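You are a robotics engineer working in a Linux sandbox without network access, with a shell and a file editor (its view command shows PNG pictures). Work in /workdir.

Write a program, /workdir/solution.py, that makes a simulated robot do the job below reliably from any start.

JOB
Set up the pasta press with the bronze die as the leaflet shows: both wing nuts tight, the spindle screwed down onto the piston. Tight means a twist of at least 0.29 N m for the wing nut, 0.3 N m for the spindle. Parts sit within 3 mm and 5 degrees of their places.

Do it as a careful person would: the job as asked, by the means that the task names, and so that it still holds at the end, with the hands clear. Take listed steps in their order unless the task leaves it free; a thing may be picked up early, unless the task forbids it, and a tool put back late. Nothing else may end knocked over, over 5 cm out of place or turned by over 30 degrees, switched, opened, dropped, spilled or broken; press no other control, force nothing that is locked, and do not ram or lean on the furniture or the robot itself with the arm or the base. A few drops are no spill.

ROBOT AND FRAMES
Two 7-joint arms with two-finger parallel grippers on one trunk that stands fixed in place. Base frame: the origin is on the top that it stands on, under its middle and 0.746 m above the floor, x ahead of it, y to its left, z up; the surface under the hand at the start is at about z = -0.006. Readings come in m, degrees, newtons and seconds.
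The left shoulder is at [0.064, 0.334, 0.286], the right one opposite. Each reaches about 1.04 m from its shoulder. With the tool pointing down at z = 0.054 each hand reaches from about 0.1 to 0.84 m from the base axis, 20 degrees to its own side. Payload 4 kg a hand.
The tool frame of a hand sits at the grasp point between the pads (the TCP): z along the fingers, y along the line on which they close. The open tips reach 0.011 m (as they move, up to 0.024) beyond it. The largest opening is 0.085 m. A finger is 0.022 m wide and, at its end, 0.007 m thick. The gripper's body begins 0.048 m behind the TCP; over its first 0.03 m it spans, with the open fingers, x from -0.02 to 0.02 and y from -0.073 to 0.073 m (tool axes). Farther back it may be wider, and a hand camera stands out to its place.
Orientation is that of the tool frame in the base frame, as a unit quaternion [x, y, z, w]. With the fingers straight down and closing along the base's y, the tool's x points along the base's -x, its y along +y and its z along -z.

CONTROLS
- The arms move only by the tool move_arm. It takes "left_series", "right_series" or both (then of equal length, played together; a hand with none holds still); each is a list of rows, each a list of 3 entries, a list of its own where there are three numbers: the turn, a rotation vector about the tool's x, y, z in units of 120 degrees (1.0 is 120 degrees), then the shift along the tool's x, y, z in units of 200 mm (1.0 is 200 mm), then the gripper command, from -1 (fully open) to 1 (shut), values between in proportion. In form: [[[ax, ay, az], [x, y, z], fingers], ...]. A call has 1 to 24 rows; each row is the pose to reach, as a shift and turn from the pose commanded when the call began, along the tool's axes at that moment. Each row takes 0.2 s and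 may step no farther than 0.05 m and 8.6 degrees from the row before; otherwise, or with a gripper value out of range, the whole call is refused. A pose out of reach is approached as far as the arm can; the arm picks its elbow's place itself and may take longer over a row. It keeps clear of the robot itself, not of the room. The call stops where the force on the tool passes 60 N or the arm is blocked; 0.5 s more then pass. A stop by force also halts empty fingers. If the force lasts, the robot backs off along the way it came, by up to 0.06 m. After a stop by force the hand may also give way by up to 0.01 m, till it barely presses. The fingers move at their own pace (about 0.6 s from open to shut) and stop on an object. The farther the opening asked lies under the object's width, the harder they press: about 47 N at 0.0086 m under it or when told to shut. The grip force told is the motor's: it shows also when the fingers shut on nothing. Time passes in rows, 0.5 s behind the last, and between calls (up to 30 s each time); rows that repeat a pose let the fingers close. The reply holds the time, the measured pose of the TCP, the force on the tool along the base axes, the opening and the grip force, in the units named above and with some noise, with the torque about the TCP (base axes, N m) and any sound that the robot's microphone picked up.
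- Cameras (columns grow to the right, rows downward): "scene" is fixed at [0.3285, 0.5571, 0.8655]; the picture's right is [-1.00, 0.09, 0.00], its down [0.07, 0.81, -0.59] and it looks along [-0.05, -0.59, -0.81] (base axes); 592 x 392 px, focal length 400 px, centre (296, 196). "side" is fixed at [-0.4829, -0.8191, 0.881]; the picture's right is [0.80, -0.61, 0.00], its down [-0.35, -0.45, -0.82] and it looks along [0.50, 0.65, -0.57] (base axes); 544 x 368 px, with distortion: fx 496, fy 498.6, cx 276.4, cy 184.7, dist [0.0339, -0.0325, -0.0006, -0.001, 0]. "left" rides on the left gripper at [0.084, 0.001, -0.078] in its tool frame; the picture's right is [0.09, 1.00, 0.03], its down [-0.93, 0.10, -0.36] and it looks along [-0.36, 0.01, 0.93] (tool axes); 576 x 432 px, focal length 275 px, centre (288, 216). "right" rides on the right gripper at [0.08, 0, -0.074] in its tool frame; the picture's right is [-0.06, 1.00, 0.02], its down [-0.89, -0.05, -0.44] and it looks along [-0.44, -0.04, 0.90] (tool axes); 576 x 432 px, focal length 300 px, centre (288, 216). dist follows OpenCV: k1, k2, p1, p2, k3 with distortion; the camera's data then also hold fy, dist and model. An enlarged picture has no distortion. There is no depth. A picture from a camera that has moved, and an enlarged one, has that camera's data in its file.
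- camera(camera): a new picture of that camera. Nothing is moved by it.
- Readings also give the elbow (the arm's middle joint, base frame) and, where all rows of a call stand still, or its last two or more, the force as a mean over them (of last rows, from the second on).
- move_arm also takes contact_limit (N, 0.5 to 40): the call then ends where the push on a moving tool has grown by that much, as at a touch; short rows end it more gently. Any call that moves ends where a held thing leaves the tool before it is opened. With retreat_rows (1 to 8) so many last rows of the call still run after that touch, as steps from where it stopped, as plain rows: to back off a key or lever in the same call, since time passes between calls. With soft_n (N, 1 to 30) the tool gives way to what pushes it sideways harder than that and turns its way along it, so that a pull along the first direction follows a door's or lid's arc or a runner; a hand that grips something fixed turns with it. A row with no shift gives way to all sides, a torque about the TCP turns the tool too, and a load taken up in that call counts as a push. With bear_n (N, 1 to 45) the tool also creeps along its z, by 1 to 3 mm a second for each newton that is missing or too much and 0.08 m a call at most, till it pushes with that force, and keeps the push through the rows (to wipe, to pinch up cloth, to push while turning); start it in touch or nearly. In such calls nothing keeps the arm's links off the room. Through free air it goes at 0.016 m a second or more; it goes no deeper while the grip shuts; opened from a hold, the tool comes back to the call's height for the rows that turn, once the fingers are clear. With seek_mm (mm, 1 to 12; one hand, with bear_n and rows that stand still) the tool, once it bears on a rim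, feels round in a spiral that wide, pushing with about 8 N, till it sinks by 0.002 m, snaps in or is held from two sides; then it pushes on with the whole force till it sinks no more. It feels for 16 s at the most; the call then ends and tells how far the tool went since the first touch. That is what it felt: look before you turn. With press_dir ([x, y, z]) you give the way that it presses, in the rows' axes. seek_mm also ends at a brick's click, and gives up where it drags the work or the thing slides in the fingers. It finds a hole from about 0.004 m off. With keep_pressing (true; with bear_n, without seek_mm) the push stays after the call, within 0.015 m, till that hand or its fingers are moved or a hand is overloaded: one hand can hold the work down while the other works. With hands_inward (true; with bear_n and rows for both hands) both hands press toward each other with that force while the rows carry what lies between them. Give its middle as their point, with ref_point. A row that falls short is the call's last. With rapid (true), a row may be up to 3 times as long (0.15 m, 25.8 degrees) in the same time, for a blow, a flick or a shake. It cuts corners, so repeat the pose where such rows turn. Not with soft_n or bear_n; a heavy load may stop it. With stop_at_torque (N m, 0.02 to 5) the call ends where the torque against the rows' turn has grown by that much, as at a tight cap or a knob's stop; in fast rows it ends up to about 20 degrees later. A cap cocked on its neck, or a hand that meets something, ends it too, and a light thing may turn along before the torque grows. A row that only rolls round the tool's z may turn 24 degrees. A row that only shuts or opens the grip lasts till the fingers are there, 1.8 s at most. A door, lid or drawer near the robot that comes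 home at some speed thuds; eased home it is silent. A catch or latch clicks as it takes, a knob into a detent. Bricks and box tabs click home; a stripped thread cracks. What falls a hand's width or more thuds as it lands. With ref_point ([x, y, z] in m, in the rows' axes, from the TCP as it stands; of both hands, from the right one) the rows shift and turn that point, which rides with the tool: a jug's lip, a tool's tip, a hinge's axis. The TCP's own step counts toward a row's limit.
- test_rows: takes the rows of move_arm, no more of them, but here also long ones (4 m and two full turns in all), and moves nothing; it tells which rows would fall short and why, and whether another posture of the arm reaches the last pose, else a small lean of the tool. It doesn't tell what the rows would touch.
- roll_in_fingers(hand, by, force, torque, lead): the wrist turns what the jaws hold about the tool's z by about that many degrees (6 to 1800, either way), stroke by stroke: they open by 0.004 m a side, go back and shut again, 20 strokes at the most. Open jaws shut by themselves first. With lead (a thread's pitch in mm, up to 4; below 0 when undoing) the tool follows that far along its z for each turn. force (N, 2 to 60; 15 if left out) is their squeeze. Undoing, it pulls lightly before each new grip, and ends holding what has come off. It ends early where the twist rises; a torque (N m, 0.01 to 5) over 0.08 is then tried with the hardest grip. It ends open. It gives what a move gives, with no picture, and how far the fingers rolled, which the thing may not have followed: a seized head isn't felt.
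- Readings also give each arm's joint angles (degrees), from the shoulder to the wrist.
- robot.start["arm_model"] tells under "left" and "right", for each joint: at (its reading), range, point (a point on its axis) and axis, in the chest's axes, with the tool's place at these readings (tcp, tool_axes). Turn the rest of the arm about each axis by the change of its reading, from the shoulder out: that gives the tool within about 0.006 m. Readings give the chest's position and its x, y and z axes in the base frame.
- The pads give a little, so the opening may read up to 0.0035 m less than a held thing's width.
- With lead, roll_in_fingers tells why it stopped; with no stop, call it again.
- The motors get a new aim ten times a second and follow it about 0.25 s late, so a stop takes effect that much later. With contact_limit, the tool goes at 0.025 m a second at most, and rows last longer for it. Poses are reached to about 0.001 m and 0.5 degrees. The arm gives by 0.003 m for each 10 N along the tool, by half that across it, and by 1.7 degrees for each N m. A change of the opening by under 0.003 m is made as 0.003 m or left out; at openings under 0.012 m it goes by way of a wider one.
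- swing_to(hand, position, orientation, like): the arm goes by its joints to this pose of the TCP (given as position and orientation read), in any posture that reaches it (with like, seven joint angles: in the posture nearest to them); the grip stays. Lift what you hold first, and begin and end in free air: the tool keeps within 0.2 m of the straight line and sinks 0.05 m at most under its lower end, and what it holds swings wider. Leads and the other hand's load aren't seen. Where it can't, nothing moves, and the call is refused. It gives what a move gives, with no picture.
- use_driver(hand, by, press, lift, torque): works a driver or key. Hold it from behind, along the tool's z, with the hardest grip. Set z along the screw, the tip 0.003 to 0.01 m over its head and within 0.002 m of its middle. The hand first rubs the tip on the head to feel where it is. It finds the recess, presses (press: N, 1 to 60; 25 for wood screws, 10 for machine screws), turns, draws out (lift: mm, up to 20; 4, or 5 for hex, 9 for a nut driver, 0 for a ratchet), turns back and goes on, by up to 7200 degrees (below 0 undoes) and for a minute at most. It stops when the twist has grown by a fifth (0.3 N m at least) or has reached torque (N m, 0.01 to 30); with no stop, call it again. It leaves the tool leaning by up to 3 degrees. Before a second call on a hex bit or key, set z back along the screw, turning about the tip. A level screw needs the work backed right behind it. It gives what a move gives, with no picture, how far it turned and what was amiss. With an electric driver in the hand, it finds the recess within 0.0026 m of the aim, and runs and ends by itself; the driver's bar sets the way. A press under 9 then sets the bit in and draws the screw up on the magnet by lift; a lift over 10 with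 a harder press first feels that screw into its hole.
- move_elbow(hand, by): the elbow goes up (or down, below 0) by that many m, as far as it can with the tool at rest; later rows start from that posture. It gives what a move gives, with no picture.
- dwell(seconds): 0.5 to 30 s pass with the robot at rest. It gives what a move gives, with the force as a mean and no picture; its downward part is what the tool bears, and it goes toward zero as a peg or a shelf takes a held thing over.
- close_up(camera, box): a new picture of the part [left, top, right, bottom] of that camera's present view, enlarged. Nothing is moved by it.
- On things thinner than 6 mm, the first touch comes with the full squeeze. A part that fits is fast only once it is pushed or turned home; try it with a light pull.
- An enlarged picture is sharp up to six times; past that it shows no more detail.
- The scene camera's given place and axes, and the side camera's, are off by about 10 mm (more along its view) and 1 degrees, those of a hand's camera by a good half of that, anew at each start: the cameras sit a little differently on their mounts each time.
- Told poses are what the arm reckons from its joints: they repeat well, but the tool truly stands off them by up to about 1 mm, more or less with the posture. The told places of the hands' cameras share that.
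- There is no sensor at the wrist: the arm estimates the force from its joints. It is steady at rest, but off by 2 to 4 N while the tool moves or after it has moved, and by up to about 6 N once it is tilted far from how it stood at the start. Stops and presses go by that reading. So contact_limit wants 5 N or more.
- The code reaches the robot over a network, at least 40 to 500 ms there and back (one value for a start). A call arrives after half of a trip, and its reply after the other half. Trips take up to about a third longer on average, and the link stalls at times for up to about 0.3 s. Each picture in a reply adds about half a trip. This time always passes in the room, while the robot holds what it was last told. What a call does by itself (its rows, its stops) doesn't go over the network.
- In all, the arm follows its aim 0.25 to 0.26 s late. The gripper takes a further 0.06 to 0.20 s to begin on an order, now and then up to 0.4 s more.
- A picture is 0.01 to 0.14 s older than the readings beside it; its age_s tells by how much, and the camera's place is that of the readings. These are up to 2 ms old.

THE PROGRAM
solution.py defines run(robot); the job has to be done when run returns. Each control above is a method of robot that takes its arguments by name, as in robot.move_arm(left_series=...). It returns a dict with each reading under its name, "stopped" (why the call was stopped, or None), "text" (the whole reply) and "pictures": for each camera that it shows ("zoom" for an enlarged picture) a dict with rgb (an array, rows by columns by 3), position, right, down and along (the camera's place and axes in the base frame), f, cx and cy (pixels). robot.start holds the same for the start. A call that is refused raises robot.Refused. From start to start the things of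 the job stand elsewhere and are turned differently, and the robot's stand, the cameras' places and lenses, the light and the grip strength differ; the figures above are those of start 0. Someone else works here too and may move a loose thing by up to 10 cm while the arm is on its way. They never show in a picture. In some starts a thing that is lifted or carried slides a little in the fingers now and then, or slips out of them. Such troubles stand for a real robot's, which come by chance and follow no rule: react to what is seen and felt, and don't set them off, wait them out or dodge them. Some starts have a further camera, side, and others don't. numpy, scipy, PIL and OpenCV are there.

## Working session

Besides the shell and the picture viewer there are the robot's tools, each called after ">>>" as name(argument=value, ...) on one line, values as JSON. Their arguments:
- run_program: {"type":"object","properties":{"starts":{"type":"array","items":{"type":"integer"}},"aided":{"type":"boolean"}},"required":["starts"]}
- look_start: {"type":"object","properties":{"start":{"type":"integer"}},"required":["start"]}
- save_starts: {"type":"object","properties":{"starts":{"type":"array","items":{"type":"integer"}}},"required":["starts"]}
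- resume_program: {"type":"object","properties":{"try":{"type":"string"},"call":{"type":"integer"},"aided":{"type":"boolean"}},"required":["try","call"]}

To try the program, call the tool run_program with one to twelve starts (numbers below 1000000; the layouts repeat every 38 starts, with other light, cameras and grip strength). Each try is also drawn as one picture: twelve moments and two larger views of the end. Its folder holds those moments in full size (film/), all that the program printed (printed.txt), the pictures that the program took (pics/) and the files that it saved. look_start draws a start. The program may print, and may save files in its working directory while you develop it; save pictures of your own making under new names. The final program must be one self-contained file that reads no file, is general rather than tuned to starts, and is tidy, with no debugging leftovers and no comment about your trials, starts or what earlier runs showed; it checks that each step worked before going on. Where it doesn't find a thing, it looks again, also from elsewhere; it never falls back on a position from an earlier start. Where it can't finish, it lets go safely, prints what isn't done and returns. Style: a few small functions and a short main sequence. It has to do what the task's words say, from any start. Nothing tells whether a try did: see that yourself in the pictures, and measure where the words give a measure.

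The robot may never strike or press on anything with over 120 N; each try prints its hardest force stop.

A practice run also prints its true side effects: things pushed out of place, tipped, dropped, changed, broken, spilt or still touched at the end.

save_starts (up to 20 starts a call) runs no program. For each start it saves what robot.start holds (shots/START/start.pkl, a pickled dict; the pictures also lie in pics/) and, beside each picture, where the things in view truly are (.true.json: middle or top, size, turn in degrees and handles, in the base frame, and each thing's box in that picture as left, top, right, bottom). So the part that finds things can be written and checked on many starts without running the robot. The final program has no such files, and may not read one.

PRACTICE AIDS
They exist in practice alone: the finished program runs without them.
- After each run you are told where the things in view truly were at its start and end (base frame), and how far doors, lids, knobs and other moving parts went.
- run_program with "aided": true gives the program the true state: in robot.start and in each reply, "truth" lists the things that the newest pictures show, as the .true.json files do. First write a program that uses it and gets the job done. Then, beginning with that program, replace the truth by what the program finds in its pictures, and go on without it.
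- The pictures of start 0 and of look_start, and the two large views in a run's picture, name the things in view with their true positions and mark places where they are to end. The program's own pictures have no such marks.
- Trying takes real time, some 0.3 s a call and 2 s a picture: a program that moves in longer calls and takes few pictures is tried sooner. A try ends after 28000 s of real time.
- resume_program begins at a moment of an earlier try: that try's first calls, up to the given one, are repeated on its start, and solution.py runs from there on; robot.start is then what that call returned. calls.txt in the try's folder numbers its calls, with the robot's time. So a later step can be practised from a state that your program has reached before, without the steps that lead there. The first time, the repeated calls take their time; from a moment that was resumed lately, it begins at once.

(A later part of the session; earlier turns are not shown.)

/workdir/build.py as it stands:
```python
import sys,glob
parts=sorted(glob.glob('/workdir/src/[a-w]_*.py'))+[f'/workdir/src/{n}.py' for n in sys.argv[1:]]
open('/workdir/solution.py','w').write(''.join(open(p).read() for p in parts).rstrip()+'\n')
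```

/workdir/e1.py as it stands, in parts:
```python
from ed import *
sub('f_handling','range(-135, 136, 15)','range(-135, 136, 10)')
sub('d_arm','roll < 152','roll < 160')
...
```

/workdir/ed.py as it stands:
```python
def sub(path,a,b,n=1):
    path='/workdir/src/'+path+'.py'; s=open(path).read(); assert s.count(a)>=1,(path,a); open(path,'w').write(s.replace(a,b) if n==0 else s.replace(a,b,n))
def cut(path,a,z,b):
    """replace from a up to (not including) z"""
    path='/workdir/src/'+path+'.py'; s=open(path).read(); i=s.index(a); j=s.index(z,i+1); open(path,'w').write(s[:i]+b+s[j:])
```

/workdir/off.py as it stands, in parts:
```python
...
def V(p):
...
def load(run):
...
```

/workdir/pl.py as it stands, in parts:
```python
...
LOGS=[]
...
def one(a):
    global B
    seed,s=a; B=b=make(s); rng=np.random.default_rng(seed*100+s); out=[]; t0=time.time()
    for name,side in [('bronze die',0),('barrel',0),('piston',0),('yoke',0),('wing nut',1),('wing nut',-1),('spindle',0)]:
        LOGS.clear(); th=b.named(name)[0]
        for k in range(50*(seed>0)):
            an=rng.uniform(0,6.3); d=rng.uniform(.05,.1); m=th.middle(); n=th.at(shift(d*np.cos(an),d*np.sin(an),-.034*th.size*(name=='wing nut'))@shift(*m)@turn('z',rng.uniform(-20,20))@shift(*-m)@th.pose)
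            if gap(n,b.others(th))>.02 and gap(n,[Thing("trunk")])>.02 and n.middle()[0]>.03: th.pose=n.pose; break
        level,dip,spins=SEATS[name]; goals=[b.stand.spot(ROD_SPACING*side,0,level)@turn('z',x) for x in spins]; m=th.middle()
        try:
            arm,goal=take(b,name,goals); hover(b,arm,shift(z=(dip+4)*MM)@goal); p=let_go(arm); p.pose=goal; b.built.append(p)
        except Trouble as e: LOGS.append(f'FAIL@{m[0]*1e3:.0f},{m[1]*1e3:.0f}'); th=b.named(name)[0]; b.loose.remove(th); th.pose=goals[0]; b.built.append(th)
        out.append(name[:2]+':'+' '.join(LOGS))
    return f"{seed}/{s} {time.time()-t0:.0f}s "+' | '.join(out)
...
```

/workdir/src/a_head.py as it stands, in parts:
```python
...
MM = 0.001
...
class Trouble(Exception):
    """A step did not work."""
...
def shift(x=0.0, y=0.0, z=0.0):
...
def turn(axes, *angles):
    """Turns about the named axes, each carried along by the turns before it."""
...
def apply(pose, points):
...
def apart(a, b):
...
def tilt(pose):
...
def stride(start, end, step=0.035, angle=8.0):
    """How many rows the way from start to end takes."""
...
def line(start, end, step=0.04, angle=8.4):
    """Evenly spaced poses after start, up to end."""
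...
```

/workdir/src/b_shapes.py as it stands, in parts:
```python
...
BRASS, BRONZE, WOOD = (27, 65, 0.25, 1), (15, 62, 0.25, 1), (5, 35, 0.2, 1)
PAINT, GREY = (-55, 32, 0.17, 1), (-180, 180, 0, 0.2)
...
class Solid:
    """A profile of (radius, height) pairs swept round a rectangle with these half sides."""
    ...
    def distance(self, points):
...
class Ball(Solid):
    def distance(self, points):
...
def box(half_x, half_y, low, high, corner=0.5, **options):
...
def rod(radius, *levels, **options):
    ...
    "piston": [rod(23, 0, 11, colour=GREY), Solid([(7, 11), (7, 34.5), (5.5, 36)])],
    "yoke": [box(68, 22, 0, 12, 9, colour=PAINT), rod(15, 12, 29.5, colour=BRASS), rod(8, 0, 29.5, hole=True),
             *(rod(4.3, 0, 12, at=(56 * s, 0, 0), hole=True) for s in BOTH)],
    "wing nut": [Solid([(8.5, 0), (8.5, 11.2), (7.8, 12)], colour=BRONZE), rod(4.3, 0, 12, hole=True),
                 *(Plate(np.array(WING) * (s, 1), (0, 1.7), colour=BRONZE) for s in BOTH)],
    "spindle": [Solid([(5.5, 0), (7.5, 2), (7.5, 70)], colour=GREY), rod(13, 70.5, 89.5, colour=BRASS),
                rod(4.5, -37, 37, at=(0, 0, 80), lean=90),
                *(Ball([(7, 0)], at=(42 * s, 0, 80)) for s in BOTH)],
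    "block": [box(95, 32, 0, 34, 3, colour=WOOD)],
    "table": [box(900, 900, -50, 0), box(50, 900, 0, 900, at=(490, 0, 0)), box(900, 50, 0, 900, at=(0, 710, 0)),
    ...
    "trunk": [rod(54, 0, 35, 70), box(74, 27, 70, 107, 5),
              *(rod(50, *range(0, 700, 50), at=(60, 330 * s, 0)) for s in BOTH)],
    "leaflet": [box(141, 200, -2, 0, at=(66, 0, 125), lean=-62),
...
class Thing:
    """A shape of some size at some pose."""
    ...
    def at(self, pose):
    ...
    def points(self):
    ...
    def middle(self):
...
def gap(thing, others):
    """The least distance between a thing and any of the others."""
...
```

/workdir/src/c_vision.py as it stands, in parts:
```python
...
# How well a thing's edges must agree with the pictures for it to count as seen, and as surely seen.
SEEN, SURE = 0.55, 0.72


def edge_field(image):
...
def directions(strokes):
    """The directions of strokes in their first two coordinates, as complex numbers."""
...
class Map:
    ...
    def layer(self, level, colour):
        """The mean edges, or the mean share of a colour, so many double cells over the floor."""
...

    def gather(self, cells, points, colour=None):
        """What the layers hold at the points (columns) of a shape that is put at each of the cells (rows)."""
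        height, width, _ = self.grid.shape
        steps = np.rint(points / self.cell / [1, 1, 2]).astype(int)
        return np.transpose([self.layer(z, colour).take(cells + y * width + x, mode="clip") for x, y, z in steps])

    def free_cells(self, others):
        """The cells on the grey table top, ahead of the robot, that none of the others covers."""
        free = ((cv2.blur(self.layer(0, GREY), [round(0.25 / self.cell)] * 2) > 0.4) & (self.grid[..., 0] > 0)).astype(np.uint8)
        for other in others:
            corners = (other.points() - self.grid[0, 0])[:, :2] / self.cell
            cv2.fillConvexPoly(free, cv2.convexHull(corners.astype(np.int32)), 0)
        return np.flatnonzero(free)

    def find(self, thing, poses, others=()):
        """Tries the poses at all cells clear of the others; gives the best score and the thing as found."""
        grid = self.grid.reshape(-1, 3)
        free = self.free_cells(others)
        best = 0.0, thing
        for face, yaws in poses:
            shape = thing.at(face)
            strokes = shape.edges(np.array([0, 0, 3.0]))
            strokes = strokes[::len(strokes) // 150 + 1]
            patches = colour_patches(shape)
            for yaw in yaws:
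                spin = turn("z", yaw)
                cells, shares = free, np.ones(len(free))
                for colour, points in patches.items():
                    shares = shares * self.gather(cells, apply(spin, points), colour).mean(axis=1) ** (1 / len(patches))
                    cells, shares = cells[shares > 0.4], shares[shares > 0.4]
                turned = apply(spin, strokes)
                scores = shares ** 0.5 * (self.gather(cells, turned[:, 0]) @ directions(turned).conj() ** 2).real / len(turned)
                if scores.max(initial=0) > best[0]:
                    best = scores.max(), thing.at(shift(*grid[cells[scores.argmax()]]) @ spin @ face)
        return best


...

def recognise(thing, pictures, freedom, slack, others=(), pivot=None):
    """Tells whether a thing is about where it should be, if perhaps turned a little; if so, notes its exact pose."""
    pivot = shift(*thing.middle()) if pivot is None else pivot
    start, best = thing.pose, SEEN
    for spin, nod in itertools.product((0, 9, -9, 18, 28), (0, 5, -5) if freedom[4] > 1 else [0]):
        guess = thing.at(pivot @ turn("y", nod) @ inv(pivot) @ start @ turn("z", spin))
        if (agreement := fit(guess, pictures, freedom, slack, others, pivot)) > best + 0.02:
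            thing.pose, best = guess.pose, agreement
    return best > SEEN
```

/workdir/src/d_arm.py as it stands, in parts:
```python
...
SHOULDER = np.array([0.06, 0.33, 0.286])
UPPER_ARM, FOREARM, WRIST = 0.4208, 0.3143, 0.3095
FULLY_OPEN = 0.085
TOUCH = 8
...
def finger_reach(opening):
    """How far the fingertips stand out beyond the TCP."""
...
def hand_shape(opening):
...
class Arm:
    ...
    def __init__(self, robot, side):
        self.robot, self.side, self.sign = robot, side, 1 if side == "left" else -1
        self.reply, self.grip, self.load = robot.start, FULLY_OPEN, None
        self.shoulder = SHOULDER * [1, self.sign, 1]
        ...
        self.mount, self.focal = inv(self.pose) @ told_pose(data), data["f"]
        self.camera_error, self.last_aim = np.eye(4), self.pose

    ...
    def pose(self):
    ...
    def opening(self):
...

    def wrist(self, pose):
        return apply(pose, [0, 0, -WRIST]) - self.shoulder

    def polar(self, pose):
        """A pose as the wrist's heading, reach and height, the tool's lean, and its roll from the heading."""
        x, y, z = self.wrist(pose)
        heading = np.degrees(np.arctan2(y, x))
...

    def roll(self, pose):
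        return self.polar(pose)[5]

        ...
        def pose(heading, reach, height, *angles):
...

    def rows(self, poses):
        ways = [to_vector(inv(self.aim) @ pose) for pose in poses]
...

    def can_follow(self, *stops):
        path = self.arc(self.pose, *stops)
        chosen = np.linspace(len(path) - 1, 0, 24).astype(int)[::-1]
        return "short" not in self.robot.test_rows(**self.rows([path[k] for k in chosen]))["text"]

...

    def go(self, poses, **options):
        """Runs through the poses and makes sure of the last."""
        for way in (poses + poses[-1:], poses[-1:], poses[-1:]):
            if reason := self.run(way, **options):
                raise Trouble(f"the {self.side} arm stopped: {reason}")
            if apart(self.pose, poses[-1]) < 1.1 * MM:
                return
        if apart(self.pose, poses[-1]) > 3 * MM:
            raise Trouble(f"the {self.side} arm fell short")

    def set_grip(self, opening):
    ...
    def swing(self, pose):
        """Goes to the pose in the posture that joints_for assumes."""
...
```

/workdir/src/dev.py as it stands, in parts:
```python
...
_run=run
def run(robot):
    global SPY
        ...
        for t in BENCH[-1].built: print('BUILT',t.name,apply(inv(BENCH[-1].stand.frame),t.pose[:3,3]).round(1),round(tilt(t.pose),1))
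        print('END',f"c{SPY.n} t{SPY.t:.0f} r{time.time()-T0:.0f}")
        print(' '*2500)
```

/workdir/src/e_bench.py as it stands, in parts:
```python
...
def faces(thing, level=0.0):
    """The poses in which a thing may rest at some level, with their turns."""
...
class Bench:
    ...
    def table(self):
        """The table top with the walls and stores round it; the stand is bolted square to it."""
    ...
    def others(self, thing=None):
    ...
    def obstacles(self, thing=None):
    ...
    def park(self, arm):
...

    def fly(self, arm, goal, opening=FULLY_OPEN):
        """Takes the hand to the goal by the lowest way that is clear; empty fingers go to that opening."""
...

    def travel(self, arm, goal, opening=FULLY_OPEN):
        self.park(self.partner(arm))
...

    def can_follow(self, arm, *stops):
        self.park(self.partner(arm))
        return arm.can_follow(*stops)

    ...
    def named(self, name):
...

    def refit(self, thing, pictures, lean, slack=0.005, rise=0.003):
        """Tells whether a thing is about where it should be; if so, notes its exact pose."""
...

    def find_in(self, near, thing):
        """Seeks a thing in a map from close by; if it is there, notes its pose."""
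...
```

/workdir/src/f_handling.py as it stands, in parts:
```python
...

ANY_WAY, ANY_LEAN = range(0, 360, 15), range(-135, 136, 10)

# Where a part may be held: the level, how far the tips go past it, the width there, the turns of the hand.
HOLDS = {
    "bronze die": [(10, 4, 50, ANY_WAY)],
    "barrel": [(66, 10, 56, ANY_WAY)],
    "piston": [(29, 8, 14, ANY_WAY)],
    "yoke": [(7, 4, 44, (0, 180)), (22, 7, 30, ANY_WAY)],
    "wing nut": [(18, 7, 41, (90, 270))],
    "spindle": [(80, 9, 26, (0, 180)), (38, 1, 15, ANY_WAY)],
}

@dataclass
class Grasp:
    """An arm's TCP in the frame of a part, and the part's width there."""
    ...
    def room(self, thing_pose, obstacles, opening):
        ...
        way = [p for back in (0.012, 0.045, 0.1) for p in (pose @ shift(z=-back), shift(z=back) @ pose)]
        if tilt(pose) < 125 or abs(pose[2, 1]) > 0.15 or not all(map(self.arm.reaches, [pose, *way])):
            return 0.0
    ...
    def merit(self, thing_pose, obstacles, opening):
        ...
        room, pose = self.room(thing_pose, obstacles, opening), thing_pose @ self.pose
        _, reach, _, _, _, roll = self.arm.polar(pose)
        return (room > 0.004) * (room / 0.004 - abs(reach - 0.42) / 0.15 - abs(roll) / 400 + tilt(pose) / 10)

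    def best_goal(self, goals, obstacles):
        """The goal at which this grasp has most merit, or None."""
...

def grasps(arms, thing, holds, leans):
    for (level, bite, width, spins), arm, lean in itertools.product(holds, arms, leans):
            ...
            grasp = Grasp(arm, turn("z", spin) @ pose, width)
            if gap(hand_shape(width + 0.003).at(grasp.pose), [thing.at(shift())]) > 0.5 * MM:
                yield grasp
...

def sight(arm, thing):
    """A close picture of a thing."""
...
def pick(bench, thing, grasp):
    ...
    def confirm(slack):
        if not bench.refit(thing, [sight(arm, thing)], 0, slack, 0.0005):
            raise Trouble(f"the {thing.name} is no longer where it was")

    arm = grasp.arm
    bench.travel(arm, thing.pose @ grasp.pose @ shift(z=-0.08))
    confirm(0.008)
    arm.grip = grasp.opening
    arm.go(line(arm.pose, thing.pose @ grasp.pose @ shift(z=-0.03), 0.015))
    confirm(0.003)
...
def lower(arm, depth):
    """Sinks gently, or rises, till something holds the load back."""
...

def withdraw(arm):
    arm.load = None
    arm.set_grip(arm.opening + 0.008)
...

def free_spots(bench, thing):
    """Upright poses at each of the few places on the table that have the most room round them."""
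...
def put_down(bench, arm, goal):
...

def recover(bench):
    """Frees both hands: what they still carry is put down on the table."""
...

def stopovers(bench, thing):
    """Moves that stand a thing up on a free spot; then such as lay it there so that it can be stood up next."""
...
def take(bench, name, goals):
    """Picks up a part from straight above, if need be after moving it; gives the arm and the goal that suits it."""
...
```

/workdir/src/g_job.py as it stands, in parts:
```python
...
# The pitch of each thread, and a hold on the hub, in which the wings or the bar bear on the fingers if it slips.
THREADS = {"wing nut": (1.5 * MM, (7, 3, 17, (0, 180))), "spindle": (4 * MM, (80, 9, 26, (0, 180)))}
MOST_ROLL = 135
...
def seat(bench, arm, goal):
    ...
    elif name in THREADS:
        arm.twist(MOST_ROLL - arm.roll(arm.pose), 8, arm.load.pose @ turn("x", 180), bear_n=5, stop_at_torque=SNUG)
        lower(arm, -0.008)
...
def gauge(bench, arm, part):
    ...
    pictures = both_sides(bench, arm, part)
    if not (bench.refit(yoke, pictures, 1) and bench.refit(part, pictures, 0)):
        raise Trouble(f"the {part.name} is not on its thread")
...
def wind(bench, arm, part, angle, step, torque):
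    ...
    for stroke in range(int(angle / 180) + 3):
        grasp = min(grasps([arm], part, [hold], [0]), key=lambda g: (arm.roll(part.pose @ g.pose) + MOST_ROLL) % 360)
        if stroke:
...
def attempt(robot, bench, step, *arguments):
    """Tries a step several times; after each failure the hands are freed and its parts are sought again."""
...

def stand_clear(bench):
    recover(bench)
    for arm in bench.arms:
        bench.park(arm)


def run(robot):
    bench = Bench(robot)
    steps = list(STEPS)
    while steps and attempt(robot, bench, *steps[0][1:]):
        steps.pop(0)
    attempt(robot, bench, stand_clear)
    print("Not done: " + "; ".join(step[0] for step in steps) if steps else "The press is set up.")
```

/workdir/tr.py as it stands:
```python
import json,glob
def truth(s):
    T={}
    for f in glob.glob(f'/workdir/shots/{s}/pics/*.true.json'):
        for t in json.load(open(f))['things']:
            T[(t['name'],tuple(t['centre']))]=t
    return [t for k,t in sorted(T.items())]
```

View /workdir/v/a.png

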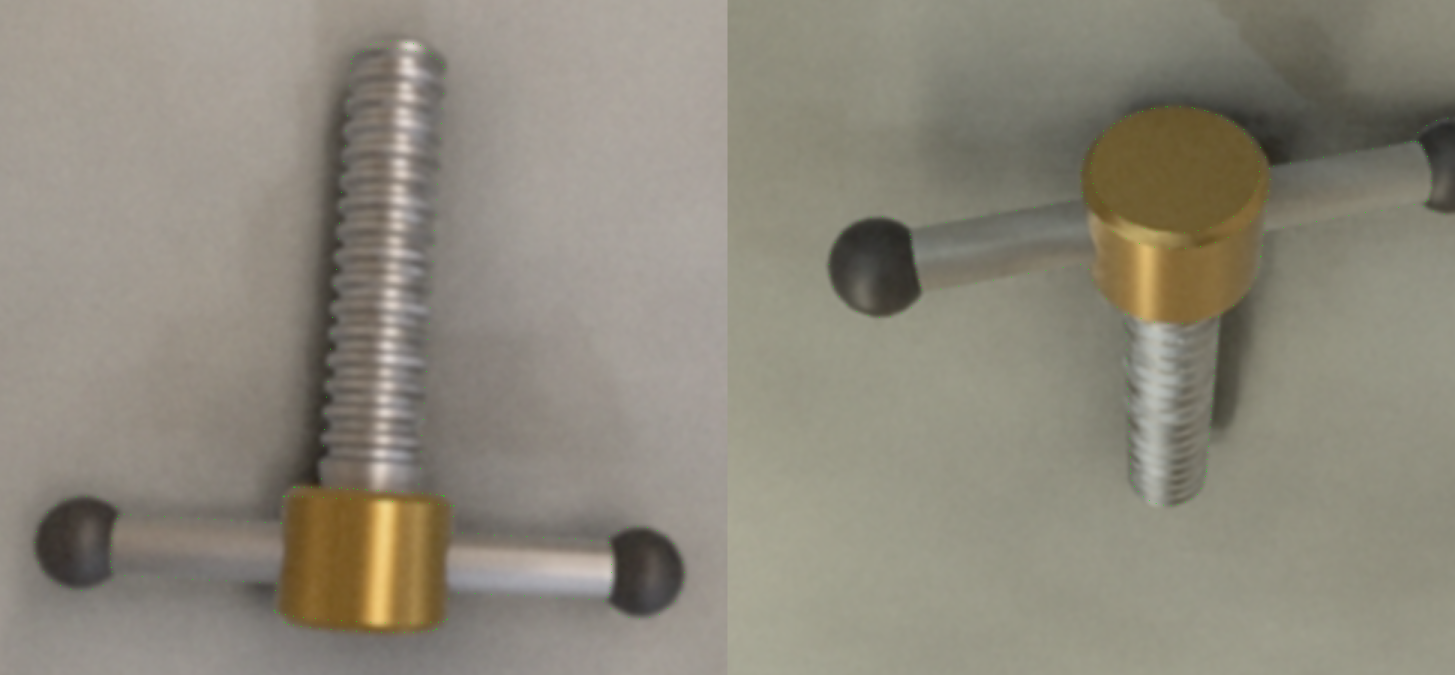

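```bash
cd /workdir && cp -r src src_029 && python3 - <<'P'
from ed import *
# shapes
sub('b_shapes','''    "spindle": [Solid([(5.5, 0), (7.5, 2), (7.5, 70)], colour=GREY), rod(13, 70.5, 89.5, colour=BRASS),
                rod(4.5, -37, 37, at=(0, 0, 80), lean=90),
''','''    "spindle": [Solid([(5.5, 0), (7.5, 2), (7.5, 70)], colour=GREY),
                Solid([(11.7, 70), (13, 71.3), (13, 88.7), (11.7, 90)], colour=BRASS),
                rod(4.5, -37, 37, at=(0, 0, 80), lean=90),
''')
sub('b_shapes','''    "yoke": [box(68, 22, 0, 12, 9, colour=PAINT), rod(15, 12, 29.5, colour=BRASS), rod(8, 0, 29.5, hole=True),
             *(rod(4.3''','''    "yoke": [box(68, 22, 0, 12, 9, colour=PAINT), Solid([(15, 12), (15, 29), (14, 30)], colour=BRASS),
             rod(8, 0, 30, hole=True), *(rod(4.3''')
sub('b_shapes','rod(50, *range(0, 700, 50)','rod(62, *range(0, 700, 50)')
# vision
cut('c_vision','    def gather(','    def free_cells','''    def gather(self, cells, points, colour=None):
        """For each point of a shape, what the layers hold there when the shape is put at each of the cells."""
        for x, y, z in np.rint(points / self.cell / [1, 1, 2]).astype(int):
            yield self.layer(z, colour).take(cells + y * self.grid.shape[1] + x, mode="clip")

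''')
sub('c_vision','shares = shares * self.gather(cells, apply(spin, points), colour).mean(axis=1) ** (1 / len(patches))','shares = shares * (sum(self.gather(cells, apply(spin, points), colour)) / len(points)) ** (1 / len(patches))')
sub('c_vision','''                scores = shares ** 0.5 * (self.gather(cells, turned[:, 0]) @ directions(turned).conj() ** 2).real / len(turned)
''','''                wanted = directions(turned).conj().astype(np.complex64) ** 2
                scores = shares ** 0.5 * sum(map(np.multiply, self.gather(cells, turned[:, 0]), wanted)).real / len(turned)
''')
cut('c_vision','def recognise(','        guess = ','''def recognise(thing, pictures, freedom, slack, others=(), pivot=None, spins=SMALL_SPINS):
    """Tells whether a thing is about where it should be, if perhaps spun; if so, notes its exact pose."""
    pivot = shift(*thing.middle()) if pivot is None else pivot
    start, best = thing.pose, SEEN
    for spin, nod in itertools.product(spins, (0, 5, -5) if freedom[4] > 1 else [0]):
''')
sub('c_vision','SEEN, SURE = 0.55, 0.72\n','SEEN, SURE = 0.55, 0.72\nSMALL_SPINS, ALL_SPINS = (0, 9, -9), range(0, 180, 12)\n')
# arm
cut('d_arm','    def roll(self','    def rows(self','''    def from_polar(self, heading, reach, height, *angles):
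        wrist = shift(*self.shoulder) @ turn("z", heading) @ shift(reach, 0, height)
        return wrist @ turn("xxyz", 180, *angles) @ shift(z=WRIST)

    def roll(self, pose):
        return self.polar(pose)[5]

    def joints_for(self, pose):
        """Roughly the joint angles that reach a pose with the elbow up."""
        heading, reach, height, *_ = self.polar(pose)
        cosine = (reach ** 2 + height ** 2 - UPPER_ARM ** 2 - FOREARM ** 2) / (2 * UPPER_ARM * FOREARM)
        bend = np.arccos(np.clip(cosine, -1, 1))
        lean = np.arctan2(reach, height) - np.arctan2(FOREARM * np.sin(bend), UPPER_ARM + FOREARM * np.cos(bend))
        lean, bend = np.degrees([lean, bend])
        hand = turn("yz", -lean - bend, -heading) @ pose
        swivel, roll = self.sign * np.degrees(np.arctan2([hand[1, 2], -hand[2, 1]], [hand[0, 2], hand[2, 0]]))
        return np.array([-self.sign * heading, lean, 0, bend, swivel, tilt(hand), roll])

    def reaches(self, pose):
        _, reach, _, _, _, roll = self.polar(pose)
        joints = abs(self.joints_for(pose))
        return reach > 0.15 and abs(roll) < 160 and all(LEAST_ANGLES <= joints) and all(joints <= MOST_ANGLES)

    def eased(self, pose, level):
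        """An upright pose at that level which is near the given one and well within reach."""
        heading, reach, _, _, _, roll = self.polar(pose)
        return self.from_polar(*np.clip([heading, reach], [-55, 0.3], [55, 0.5]), level + WRIST - SHOULDER[2], 0, 0, 0.8 * roll)

    def arc(self, *stops):
        """Poses that lead from stop to stop round the shoulder and never roll the wrist through its limit."""
        path = []
        for first, last in itertools.pairwise(map(self.polar, stops)):
            samples = [self.from_polar(*values) for values in np.linspace(first, last, 21)]
            count = 20 * max(stride(a, b) for a, b in itertools.pairwise(samples))
            path += [self.from_polar(*values) for values in np.linspace(first, last, int(count) + 2)[1:]]
        return path

    def ways(self, goal):
        """Ways to a goal, each as rise, passage and descent: first direct ones, then such as lead through easy poses."""
        for most_rise, level in itertools.product((0.4, 0.1), np.arange(0.06, 0.42, 0.03)):
            up, down = (shift(z=np.clip(level - pose[2, 3], 0, most_rise)) @ pose for pose in (self.pose, goal))
            between = [self.eased(pose, level) for pose in (up, down) if most_rise < 0.4]
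            yield self.arc(self.pose, up), self.arc(up, *between, down), self.arc(down, goal)

''')
sub('d_arm','''FULLY_OPEN = 0.085''','''LEAST_ANGLES, MOST_ANGLES = np.array([[0, 0, 0, 15, 0, 10, 0], [120, 120, 0, 142, 90, 113, 160]])
FULLY_OPEN = 0.085''')
cut('d_arm','    def wrist(self','    def polar','')
sub('d_arm','x, y, z = self.wrist(pose)','x, y, z = apply(pose, [0, 0, -WRIST]) - self.shoulder')
sub('d_arm','''    def can_follow(self, *stops):
        path = self.arc(self.pose, *stops)
''','''    def can_follow(self, path):
''')
cut('d_arm','    def go(self','            if apart(self.pose, poses[-1]) < 1.1','''    def go(self, poses, **options):
        """Runs through the poses and makes sure of the last. An arm that has once bumped feels its way from then on."""
        for way in (poses + poses[-1:], poses[-1:], poses[-1:]):
            if reason := self.run(way, **(self.caution | options)):
                if "passed its limit" in reason:
                    self.caution = {"contact_limit": 20}
                raise Trouble(f"the {self.side} arm stopped: {reason}")
''')
sub('d_arm','self.camera_error, self.last_aim = np.eye(4), self.pose','self.camera_error, self.last_aim, self.caution = np.eye(4), self.pose, {}')
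# bench
cut('e_bench','    def fly(self','    def travel','''    def is_clear(self, bodies, path, margin):
        return all(gap(body.at(pose @ body.pose), self.obstacles()) > margin for pose in path for body in bodies)

    def fly(self, arm, goal, opening=FULLY_OPEN):
        """Takes the hand to the goal by the lowest way that is clear; empty fingers go to that opening."""
        bodies = [hand_shape(arm.opening), arm.load] if arm.load else [hand_shape(opening)]
        for margin in (0.02, 0.006):
            for rise, passage, descent in arm.ways(goal):
                if (all(map(arm.reaches, passage[2:-2])) and self.is_clear(bodies, passage, margin)
                        and self.is_clear(bodies, descent, MM) and arm.can_follow(rise + passage + descent)):
                    if not arm.load and arm.grip != opening:
                        arm.go(rise)
                        arm.set_grip(opening)
                        rise = []
                    return arm.go(rise + passage + descent)
        self.unwind(arm)
        raise Trouble(f"the {arm.side} arm finds no clear way")

    def unwind(self, arm):
        """Lifts the hand into free air, and there brings the arm back into its usual posture."""
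        arm.run(line(arm.pose, shift(z=0.38 - arm.pose[2, 3]) @ arm.pose), contact_limit=20)
        if arm.pose[2, 3] > 0.28:
            arm.swing(arm.eased(arm.pose, 0.38))

''')
sub('e_bench','return arm.can_follow(*stops)','return arm.can_follow(arm.arc(arm.pose, *stops))')
cut('e_bench','    def refit(self','    def find_in','''    def refit(self, thing, pictures, lean, slack=0.005, rise=0.003, spins=SMALL_SPINS):
        """Tells whether a thing is about where it should be; if so, notes its exact pose."""
        lean = 4 if tilt(thing.pose) > 20 else lean
        return recognise(thing, pictures, [0.004, 0.004, rise, lean, lean, 6], slack, self.others(thing), spins=spins)

''')
# handling
sub('f_handling','range(-135, 136, 10)','range(0, 136, 5)')
sub('f_handling','bench.travel(arm, thing.pose @ grasp.pose @ shift(z=-0.08))\n    confirm(0.008)\n    arm.grip = grasp.opening\n','bench.travel(arm, thing.pose @ grasp.pose @ shift(z=-0.08), grasp.opening)\n    confirm(0.008)\n')
cut('f_handling','def withdraw(','def free_spots','''def withdraw(arm, distance=0.045):
    arm.load = None
    arm.set_grip(arm.opening + 0.008)
    arm.run(line(arm.pose, arm.pose @ shift(z=-distance), 0.012))


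def let_go(arm):
    thing = arm.carried
    withdraw(arm)
    return thing


''')
cut('f_handling','def recover(','def stopovers','''def set_aside(bench, arm):
    grasp = Grasp(arm, inv(arm.load.pose), arm.opening)
    for upright, (face, _) in itertools.product(free_spots(bench, arm.load), faces(arm.load)):
        if (goal := grasp.best_goal([pose @ face for pose in upright], bench.obstacles())) is not None:
            return put_down(bench, arm, goal)
    raise Trouble(f"there is no place for the {arm.load.name}")


def recover(bench):
    """Frees both hands: what they still carry is put down on the table."""
    for arm in bench.arms:
        if arm.load and arm.opening - arm.grip > 0.004:
            set_aside(bench, arm)
        elif arm.load:
            lost, arm.load = arm.carried, None
            lost.pose[2, 3] = bench.stand.pose[2, 3]
            bench.loose.append(lost)
        elif arm.grip < FULLY_OPEN:
            withdraw(arm)


''')
# job
sub('g_job','turn("x", 180), bear_n=5,','turn("x", 180), bear_n=9,')
sub('g_job','bench.refit(part, pictures, 0))','bench.refit(part, pictures, 0, spins=ALL_SPINS))')
sub('g_job','        withdraw(arm)\n        if reached','        withdraw(arm, 0.03)\n        if reached')
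cut('g_job','def stand_clear','def run(robot','''def stand_clear(bench):
    for arm in bench.arms:
        if arm.load:
            lower(arm, arm.pose[2, 3])
            withdraw(arm)
        bench.park(arm)


''')
sub('g_job','    attempt(robot, bench, stand_clear)\n','    attempt(robot, bench, recover)\n    attempt(robot, bench, stand_clear)\n')
P
cp v/pl.txt v/pl_old.txt; export OMP_NUM_THREADS=1; time python3 pl.py 0 2>&1 | cut -c1-200
```

```text
0/0 15s br:r0 | ba:l0 | pi:l0 | yo:r0w29 | wi:l0 | wi:l0 | sp:r36 ->42,0 r0
0/1 17s br:r0 | ba:l0 | pi:l0 | yo:l0w31 | wi:(fly 15 trunk unreach 3) l15 ->30,28 r0 | wi:r5 ->30,28 r0 | sp:r0
0/2 22s br:r0 | ba:r0 | pi:l0 | yo:r5w30 ->45,0 l0w30 | wi:r0 | wi:r0 | sp:l30 ->24,-22 l0
0/3 47s br:r5 ->42,4 l0 | ba:l0 | pi:l0 | yo:l0w28 | wi:r0 | wi:r0 | sp:r24 ->41,-0L l30 ->41,6 l0
0/4 14s br:l0 | ba:r0 (fly 22 stand unreach 4) | pi:r0 | yo:l0w44 | wi:r0 | wi:r0 | sp:l0
0/5 14s br:r0 | ba:l0 | pi:l0 | yo:l0w29 | wi:r0 | wi:r0 | sp:r30 ->15,14 r0
0/6 53s br:r0 | ba:l0 | pi:r5 ->41,5 l0 | yo:FAIL@159,-281 | wi:r0 | wi:r0 | sp:l0
0/7 18s br:r0 | ba:r45 ->43,6 l0 | pi:l0 | yo:l0w28 | wi:l0 | wi:r0 | sp:r30 ->45,0 r0
0/8 21s br:l0 | ba:l0 | pi:r0 | yo:r0w31 | wi:l15 ->37,-19 r0 | wi:FAIL@178,-332 | sp:r30 ->40,0 r0
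0/9 41s br:l0 | ba:l0 | pi:r0 | yo:r0w28 | wi:r0 | wi:r0 | sp:l0 ->43,7L r30 ->43,1 l0
0/10 21s br:r0 | ba:r25 ->46,7 l0 | pi:l0 | yo:l0w43 | wi:r0 | wi:r0 | sp:r36 ->46,9 l0
0/11 39s br:r10 ->27,29 r0 | ba:r0 | pi:l0 | yo:l0w30 | wi:r0 | wi:r0 | sp:l0 ->18,-19L l30 ->25,-19 l0
0/12 15s br:r0 | ba:r0 | pi:r0 | yo:l0w28 | wi:r0 | wi:FAIL@282,-410 | sp:r30 ->30,15 r0
0/14 16s br:r0 | ba:l0 | pi:r0 | yo:l0w42 | wi:l0 | wi:r0 | sp:r30 ->42,0 r0
0/15 36s br:r0 | ba:l0 | pi:l0 | yo:l0w29 | wi:r0 | wi:r0 | sp:r6 ->25,34L r30 ->30,29 l0
0/17 19s br:l0 | ba:r0 | pi:l0 | yo:l5w30 ->30,28 r0w30 | wi:r0 | wi:r0 | sp:r30 ->30,28 l0
0/19 39s br:r0 | ba:r10 ->42,-1 r0 | pi:l0 | yo:l0w29 | wi:r0 | wi:r0 | sp:r4 ->21,-10L l30 ->21,-16 l0
real	3m56.006s
user	7m24.606s
sys	0m0.288s
```

```bash
cd /workdir && grep "^0/" v/pl_old.txt | cut -c1-170 | head -20; python3 - <<'P'
from off import *
arms,P=load('030_start9')
f=load.fits[2]; t=Thing(*f['out'])
R0=P[0].hand.pose; g=inv(load.fits[0]['thing'][1])@R0
R=t.pose@g
base=Thing('b',solids=[rod(46,*range(0,700,50),at=(60,-330,0))])
for pos,w in (([213.8,-315,49.6],.026),([211.4,-310.6,56.8],.026),([201.8,-303.3,76.7],.034),([198.2,-302.1,82.6],.034)):
    p=R.copy(); p[:3,3]=np.array(pos)/1e3
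    h=hand_shape(w).at(p); pts=h.points(); dd=base.distance(pts); k=dd.argmin()
    print(V(p),round(dd.min(),4),pts[k],apply(inv(p),pts[k]), 'wrist',apply(p,[0,0,-WRIST]),'cam',apply(p,[.083,0,-.083]))
p=R0;h=hand_shape(.085).at(p); pts=h.points(); dd=base.distance(pts); k=dd.argmin();print(V(p),dd.min(),apply(inv(p),pts[k]))
m=load.D['start']['arm_model']['right']
print([(j['point'],j['axis']) for j in (m['joints'] if 'joints' in m else [])][:3] or m)
P
```

```text
[213.8 -315.0 49.6 yaw 130.4 tilt 148.1] -0.0035 [ 0.0805 -0.2928  0.2593] [-0.0169 -0.0439 -0.245 ] wrist [ 0.0717 -0.2338  0.3122] cam [ 0.1292 -0.2387  0.078 ]
[211.4 -310.6 56.8 yaw 130.4 tilt 148.1] -0.0006 [ 0.0781 -0.2884  0.2665] [-0.0169 -0.0439 -0.245 ] wrist [ 0.0693 -0.2294  0.3194] cam [ 0.1268 -0.2343  0.0852]
[201.8 -303.3 76.7 yaw 130.4 tilt 148.1] -0.0019 [ 0.1009 -0.3134  0.1431] [ 0.0162 -0.0665 -0.1   ] wrist [ 0.0597 -0.2221  0.3393] cam [ 0.1172 -0.227   0.1051]
[198.2 -302.1 82.6 yaw 130.4 tilt 148.1] -0.0047 [ 0.0973 -0.3122  0.149 ] [ 0.0162 -0.0665 -0.1   ] wrist [ 0.0561 -0.2209  0.3452] cam [ 0.1136 -0.2258  0.111 ]
[200.3 -290.9 92.5 yaw 137.9 tilt 149.3] 0.00467616021088071 [ 0.0162 -0.0736 -0.1   ]
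{'at': [-29.96, 15.51, -64.62, 80.59, 13.9, 92.54, 146.77], 'range': [[-175.0, 175.0], [-126.0, 126.0], [-175.0, 175.0], [2.0, 145.0], [-175.0, 175.0], [-117.0, 117.0], [-175.0, 175.0]], 'point': [[0.06, -0.33, -0.1283], [0.0573, -0.3347, 0.0], [0.1029, -0.3683, 0.2028], [0.1481, -0.3912, 0.407], [0.319, -0.2721, 0.4178], [0.4074, -0.214, 0.4226], [0.4072, -0.2136, 0.2551]], 'axis': [[0.0, 0.0, 1.0], [0.4994, 0.8664, 0.0], [-0.2316, 0.1335, -0.9636], [-0.5402, 0.8061, 0.2416], [-0.836, -0.5469, -0.0445], [-0.5475, 0.8368, 0.0016], [0.0007, -0.0015, 1.0]], 'slides': [False, False, False, False, False, False, False], 'tcp': [0.4071, -0.2134, 0.1131], 'tool_axes': [[-1.0, 0.0005, 0.0007], [0.0005, 1.0, 0.0015], [-0.0007, 0.0015, -1.0]]}
```

```bash
cd /workdir; python3 - <<'P'
from ed import *
sub('b_shapes','rod(62, *range(0, 700, 50)','rod(50, *range(0, 700, 50)')
sub('f_handling','''        if not bench.refit(thing, [sight(arm, thing)], 0, slack, 0.0005):
            raise''','''        seen = bench.refit(thing, [sight(arm, thing)], 0, slack, 0.0005)
        if not seen or gap(arm.hand.at(thing.pose @ grasp.pose), bench.obstacles(thing)) < 0:
            raise''')
sub('f_handling','"wing nut": [(18, 7, 41, (90, 270))],','"wing nut": [(18, 7, 41, (90, 270)), NUT_HUB],')
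sub('f_handling','"spindle": [(80, 9, 26, (0, 180)), (38','"spindle": [SPINDLE_HUB, (38')
sub('f_handling','''the turns of the hand.
HOLDS''','''the turns of the hand.
NUT_HUB, SPINDLE_HUB = (7, 3, 17, (0, 180)), (80, 9, 26, (0, 180))
HOLDS''')
sub('g_job','''{"wing nut": (1.5 * MM, (7, 3, 17, (0, 180))), "spindle": (4 * MM, (80, 9, 26, (0, 180)))}''','''{"wing nut": (1.5 * MM, NUT_HUB), "spindle": (4 * MM, SPINDLE_HUB)}''')
cut('f_handling','def grasps(','def sight(','''def grasps(arms, thing, hold, leans):
    level, bite, width = np.array(hold[:3]) * MM * thing.size
    for arm, lean, spin in itertools.product(arms, leans, hold[3]):
        pose = shift(z=level) @ turn("zy", spin, 180 + lean) @ shift(z=bite - finger_reach(width))
        if gap(hand_shape(width + 0.003).at(pose), [thing.at(shift())]) > 0.5 * MM:
            yield Grasp(arm, pose, width)


def plan(bench, thing, goals, leans):
    """The thing, the best grasp that brings it to one of the goals, and that goal; or None."""
    obstacles = bench.obstacles(thing)
    for hold in HOLDS[thing.name]:
        options = [(grasp.merit(thing.pose, obstacles, grasp.opening), grasp) for grasp in grasps(bench.arms, thing, hold, leans)]
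        for merit, grasp in sorted(options, key=lambda option: -option[0]):
            if merit and (goal := grasp.best_goal(goals, obstacles)) is not None:
                stops = [shift(z=up) @ pose @ grasp.pose for pose in (thing.pose, goal) for up in (0.1, 0, 0.1)]
                if bench.can_follow(grasp.arm, *stops):
                    return thing, grasp, goal
    return None


''')
sub('f_handling','if gap(hand_shape(width + 0.003)','if is_handy(thing.pose @ pose) and gap(hand_shape(width + 0.003)')
sub('f_handling','if tilt(pose) < 125 or abs(pose[2, 1]) > 0.15 or not all(map(self.arm.reaches, [pose, *way])):','if not (is_handy(pose) and all(map(self.arm.reaches, [pose, *way]))):')
sub('f_handling','''@dataclass
class Grasp''','''def is_handy(pose):
    """Whether a hand at this pose comes from above and closes level."""
    return tilt(pose) > 124 and abs(pose[2, 1]) < 0.15


@dataclass
class Grasp''')
sub('g_job','grasps([arm], part, [hold], [0])','grasps([arm], part, hold, [0])')
s=open('pl.py').read()
s=s.replace("except Trouble as e: LOGS.append(f'FAIL@{m[0]*1e3:.0f},{m[1]*1e3:.0f}'); th=b.named(name)[0]; b.loose.remove(th);","except Trouble as e: LOGS.append(f'FAIL@{m[0]*1e3:.0f},{m[1]*1e3:.0f} {str(e)[-12:]}'); [b.loose.append(let_go(a)) for a in b.arms if a.load]; th=b.named(name)[0]; b.loose.remove(th);")
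open('pl.py','w').write(s)
P
export OMP_NUM_THREADS=1; time python3 pl.py 0 2>&1 | cut -c1-200
```

```text
0/0 12s br:r0 | ba:l0 | pi:l0 | yo:r0w42 | wi:l0 | wi:l0 | sp:r36 ->42,0 r0
0/1 16s br:r0 | ba:l0 | pi:l0 | yo:l0w45 | wi:r10 ->28,27 r0 | wi:r5 ->28,27 r0 | sp:r0
0/2 17s br:r0 | ba:r0 | pi:l0 | yo:r5w44 ->45,0 (fly 6 leaflet unreach 0) r0w44 | wi:r0 | wi:r0 | sp:l30 ->24,-23 l0
0/3 30s br:r5 ->42,4 l0 | ba:l0 | pi:l0 | yo:l0w41 | wi:r0 | wi:r0 | sp:r24 ->41,-0L l30 ->41,6 l0
0/4 13s br:l0 | ba:r0 (fly 22 stand unreach 4) | pi:r0 | yo:l0w44 | wi:r0 | wi:r0 | sp:l0
0/5 12s br:r0 | ba:l0 | pi:l0 | yo:r0w43 | wi:r0 | wi:r0 | sp:r30 ->14,15 r0
0/6 20s br:r0 | ba:l0 | pi:r5 ->41,5 l0 | yo:l0w31 | wi:r0 | wi:r0 | sp:l0
0/7 13s br:r0 | ba:(fly 6 trunk unreach 0) r0 | pi:l0 | yo:l0w41 | wi:l0 | wi:r0 | sp:r30 ->45,0 r0
0/8 20s br:l0 | ba:l0 | pi:r0 | yo:r0w45 | wi:l0 | wi:l10 ->37,-19 r0 | sp:r30 ->40,2 l0
0/9 15s br:l0 | ba:l0 | pi:r0 | yo:r0w41 | wi:r0 | wi:r0 | sp:l30 ->43,1 l0
0/10 16s br:r0 | ba:r25 ->46,7 l0 | pi:l0 | yo:l0w43 | wi:r0 | wi:r0 | sp:r36 ->46,9 l0
0/11 26s br:r5 ->26,29 r0 | ba:r0 | pi:l0 | yo:l0w44 | wi:r0 | wi:r0 | sp:l0 ->18,-20L l30 ->25,-20 l0
0/12 15s br:r0 | ba:r0 | pi:r0 | yo:l0w41 | wi:r0 | wi:r10 ->30,15 l0 | sp:r30 ->30,15 r0
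<string>:901: UserWarning: Gimbal lock detected. Setting third angle to zero since it is not possible to uniquely determine all angles.
0/14 12s br:r0 | ba:l0 | pi:r0 | yo:l0w42 | wi:l0 | wi:r0 | sp:r30 ->42,0 r0
0/15 21s br:r0 | ba:l0 | pi:l0 | yo:l0w43 | wi:r0 | wi:r0 | sp:r6 ->23,32L r30 ->28,27 r0
0/17 15s br:l0 | ba:r0 | pi:l0 | yo:l10w30 ->28,27 r0w44 | wi:r0 | wi:r0 | sp:r30 ->28,27 r0
0/19 25s br:r0 | ba:r10 ->42,-1 r0 | pi:l0 | yo:l0w42 | wi:r0 | wi:r0 | sp:r4 ->21,-10L l30 ->21,-16 l0
real	2m39.735s
user	4m57.538s
sys	0m0.185s
```

```bash
cd /workdir && python3 - <<'P'
from ed import *
cut('f_handling','        _, reach, _, _, _, roll = self.arm.polar(pose)\n        return (room','    def best_goal','''        if room < 0.004:
            return 0.0
        _, reach, _, _, _, roll = self.arm.polar(pose)
        return room / 0.004 - abs(reach - 0.42) / 0.15 - abs(roll) / 400 + tilt(pose) / 10

''')
s=open('src/dev.py').read()
s=s.replace("""print('END',f"c{SPY.n} t{SPY.t:.0f} r{time.time()-T0:.0f}")""","""print('END',f"c{SPY.n} t{SPY.t:.0f} r{time.time()-T0:.0f} cpu{time.process_time():.0f} mem{__import__('resource').getrusage(0).ru_maxrss//1024}")""")
open('src/dev.py','w').write(s)
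P
export OMP_NUM_THREADS=1; time python3 pl.py 1,2 2>&1 > v/pl.txt; grep "FAIL\|fly [-0-5] " v/pl.txt | cut -c1-220; python3 build.py dev
```

```text
1/0 12s br:r0 | ba:l0 | pi:l0 | yo:l0w42 | wi:l0 | wi:FAIL@323,-366 t be gripped | sp:r36 ->42,0 r0
1/4 16s br:l0 | ba:l0 | pi:r0 | yo:FAIL@115,-187 no clear way | wi:r0 | wi:r0 | sp:l0
1/6 25s br:r0 | ba:l0 | pi:l5 ->41,5 l0 | yo:l0w45 | wi:r0 | wi:FAIL@239,-103 t be gripped | sp:r0
1/8 18s br:l0 | ba:l0 | pi:r0 | yo:r0w45 | wi:l0 (fly 18 stand unreach 1) | wi:FAIL@135,-452 t be gripped | sp:r40 ->40,-30 r0
1/10 33s br:r0 | ba:l5 ->46,7 l0 | pi:l0 | yo:l0w43 | wi:r0 | wi:FAIL@492,-320 t be gripped | sp:l0 ->22,-11L l30 ->22,-17 l0
1/11 32s br:r10 ->26,29 r0 | ba:l0 | pi:l0 | yo:l0w44 | wi:r0 | wi:FAIL@584,-305 t be gripped | sp:l0 ->23,-35L l30 ->25,-20 l0
1/14 31s br:r0 | ba:r0 | pi:r0 | yo:l0w28 | wi:r0 | wi:FAIL@174,-382 t be gripped | sp:l0 ->38,5L r30 ->42,1 l0
1/17 109s br:l0 | ba:r0 | pi:l0 | yo:l15w30 ->38,29 l0w44 | wi:l0 (fly 18 stand unreach 2) | wi:l10 ->38,29 l0 | sp:FAIL@558,-288 t be gripped
2/1 12s br:r0 | ba:l0 | pi:l0 | yo:l0w45 | wi:r0 | wi:FAIL@171,-416 t be gripped | sp:r0
2/5 97s br:r0 | ba:l0 | pi:l0 | yo:l0w43 | wi:r0 | wi:r0 | sp:FAIL@168,-298 t be gripped
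2/6 20s br:FAIL@65,229 no clear way | ba:l0 | pi:l10 ->41,5 l0 | yo:l0w31 (fly 18 trunk unreach 3) | wi:r0 | wi:l0 | sp:l0
2/7 14s br:r0 | ba:r0 | pi:l0 | yo:l0w41 | wi:r0 | wi:FAIL@239,-457 t be gripped | sp:r30 ->45,0 r0
2/8 20s br:l0 | ba:l0 | pi:r0 | yo:r0w45 | wi:l10 ->37,-19 r0 | wi:FAIL@61,-424 t be gripped | sp:r40 ->40,-30 r0
2/9 58s br:l0 | ba:r0 | pi:(fly 37 trunk unreach 1) r5 ->43,0 l0 | yo:FAIL@96,-39 t be gripped | wi:r0 | wi:l0 | sp:l10 ->43,-6L l30 ->43,0 l0
2/10 34s br:r0 | ba:(fly 7 trunk unreach 0) r45 ->46,7 l0 | pi:l0 | yo:l0w43 | wi:l0 | wi:FAIL@543,-260 t be gripped | sp:l0 ->22,-11L l30 ->22,-17 l0
2/11 29s br:r30 ->26,29 r0 | ba:l0 | pi:l0 | yo:l0w44 | wi:r0 | wi:FAIL@569,-260 t be gripped | sp:l4 ->18,-20L l30 ->25,-20 l0
2/12 19s br:r0 | ba:l0 | pi:r0 | yo:l0w41 FAIL@40,-187 no clear way | wi:r0 | wi:l20 ->30,15 r0 | sp:r30 ->30,15 r0
2/15 16s br:r0 | ba:l0 | pi:l0 | yo:l0w43 | wi:r0 | wi:FAIL@271,-381 t be gripped | sp:r30 ->28,27 r0
real	7m7.179s
user	14m5.626s
sys	0m0.230s
```

```bash
cd /workdir && python3 - <<'P'
from ed import *
cut('e_bench','    def is_clear(self','        self.unwind(arm)','''    def risk(self, bodies, passage, descent):
        """How much room the bodies lack, summed over a passage; endless if they would touch something."""
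        total = 0.0
        for count, pose in enumerate(passage + descent):
            room = min(gap(body.at(pose @ body.pose), self.obstacles()) for body in bodies)
            if room < 0.5 * MM:
                return np.inf
            total += max(0.02 - room, 0) if count < len(passage) else 0
        return total

    def clear_ways(self, arm, goal, bodies):
        """The ways to a goal that have ample room, lowest first; then the tighter ones."""
        tight = []
        for rise, passage, descent in arm.ways(goal):
            risk = self.risk(bodies, passage, descent) if all(map(arm.reaches, passage[2:-2])) else np.inf
            if risk == 0:
                yield rise, passage + descent
            elif risk < np.inf:
                tight.append((risk, rise, passage + descent))
        yield from (way[1:] for way in sorted(tight, key=lambda way: way[0]))

    def fly(self, arm, goal, opening=FULLY_OPEN):
        """Takes the hand to the goal; empty fingers go to that opening once they are up."""
        bodies = [hand_shape(arm.opening), arm.load] if arm.load else [hand_shape(opening)]
        for rise, onward in self.clear_ways(arm, goal, bodies):
            if arm.can_follow(rise + onward):
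                if arm.load or arm.grip == opening:
                    return arm.go(rise + onward)
                arm.go(rise)
                arm.set_grip(opening)
                return arm.go(onward)
''')
s=open('pl.py').read()
s=s.replace("-.034*th.size*(name=='wing nut')","(b.stand.pose-th.pose)[2,3]*(name=='wing nut')")
open('pl.py','w').write(s)
P
export OMP_NUM_THREADS=1; time python3 pl.py 1,2 0 4 6 8 10 11 12 2>&1 > v/pl.txt; grep "FAIL\|fly [-0-5] " v/pl.txt | cut -c1-220; python3 build.py dev
```

```text
1/4 16s br:l0 | ba:l0 | pi:r0 | yo:(fly 4 trunk unreach 0) l0w44 (fly 4 trunk unreach 0) | wi:r0 | wi:r0 | sp:l0
1/8 18s br:l0 | ba:l0 | pi:r0 | yo:r0w45 | wi:l0 (fly 18 stand unreach 1) | wi:FAIL@135,-452 t be gripped | sp:r40 ->40,-30 r0
1/10 33s br:r0 | ba:l5 ->46,7 l0 | pi:l0 | yo:l0w43 | wi:r0 | wi:FAIL@492,-320 t be gripped | sp:l0 ->22,-11L l30 ->22,-17 l0
1/11 33s br:r10 ->26,29 r0 | ba:l0 | pi:l0 | yo:l0w44 | wi:r0 | wi:FAIL@584,-305 t be gripped | sp:l0 ->23,-35L l30 ->25,-20 l0
2/6 19s br:FAIL@65,229 no clear way | ba:l0 | pi:l10 ->41,5 l0 | yo:(fly 18 trunk unreach 2) l0w31 (fly 18 trunk unreach 3) | wi:r0 | wi:l0 | sp:l0
2/8 21s br:l0 | ba:l0 | pi:r0 | yo:r0w45 | wi:l10 ->37,-19 r0 | wi:FAIL@61,-424 t be gripped | sp:r40 ->40,-30 r0
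2/10 38s br:r0 | ba:r45 ->46,7 l0 | pi:l0 | yo:l0w43 | wi:l0 | wi:FAIL@543,-260 t be gripped | sp:l0 ->22,-11L l30 ->22,-17 l0
2/11 35s br:r30 ->26,29 r0 | ba:l0 | pi:l0 | yo:l0w44 | wi:r0 | wi:FAIL@569,-260 t be gripped | sp:l4 ->18,-20L l30 ->25,-20 l0
2/12 22s br:r0 | ba:l0 | pi:r0 | yo:l0w41 (fly 3 trunk unreach 0) | wi:r0 | wi:l20 ->30,15 r0 | sp:r30 ->30,15 r0
real	2m53.200s
user	5m33.192s
sys	0m0.161s
```

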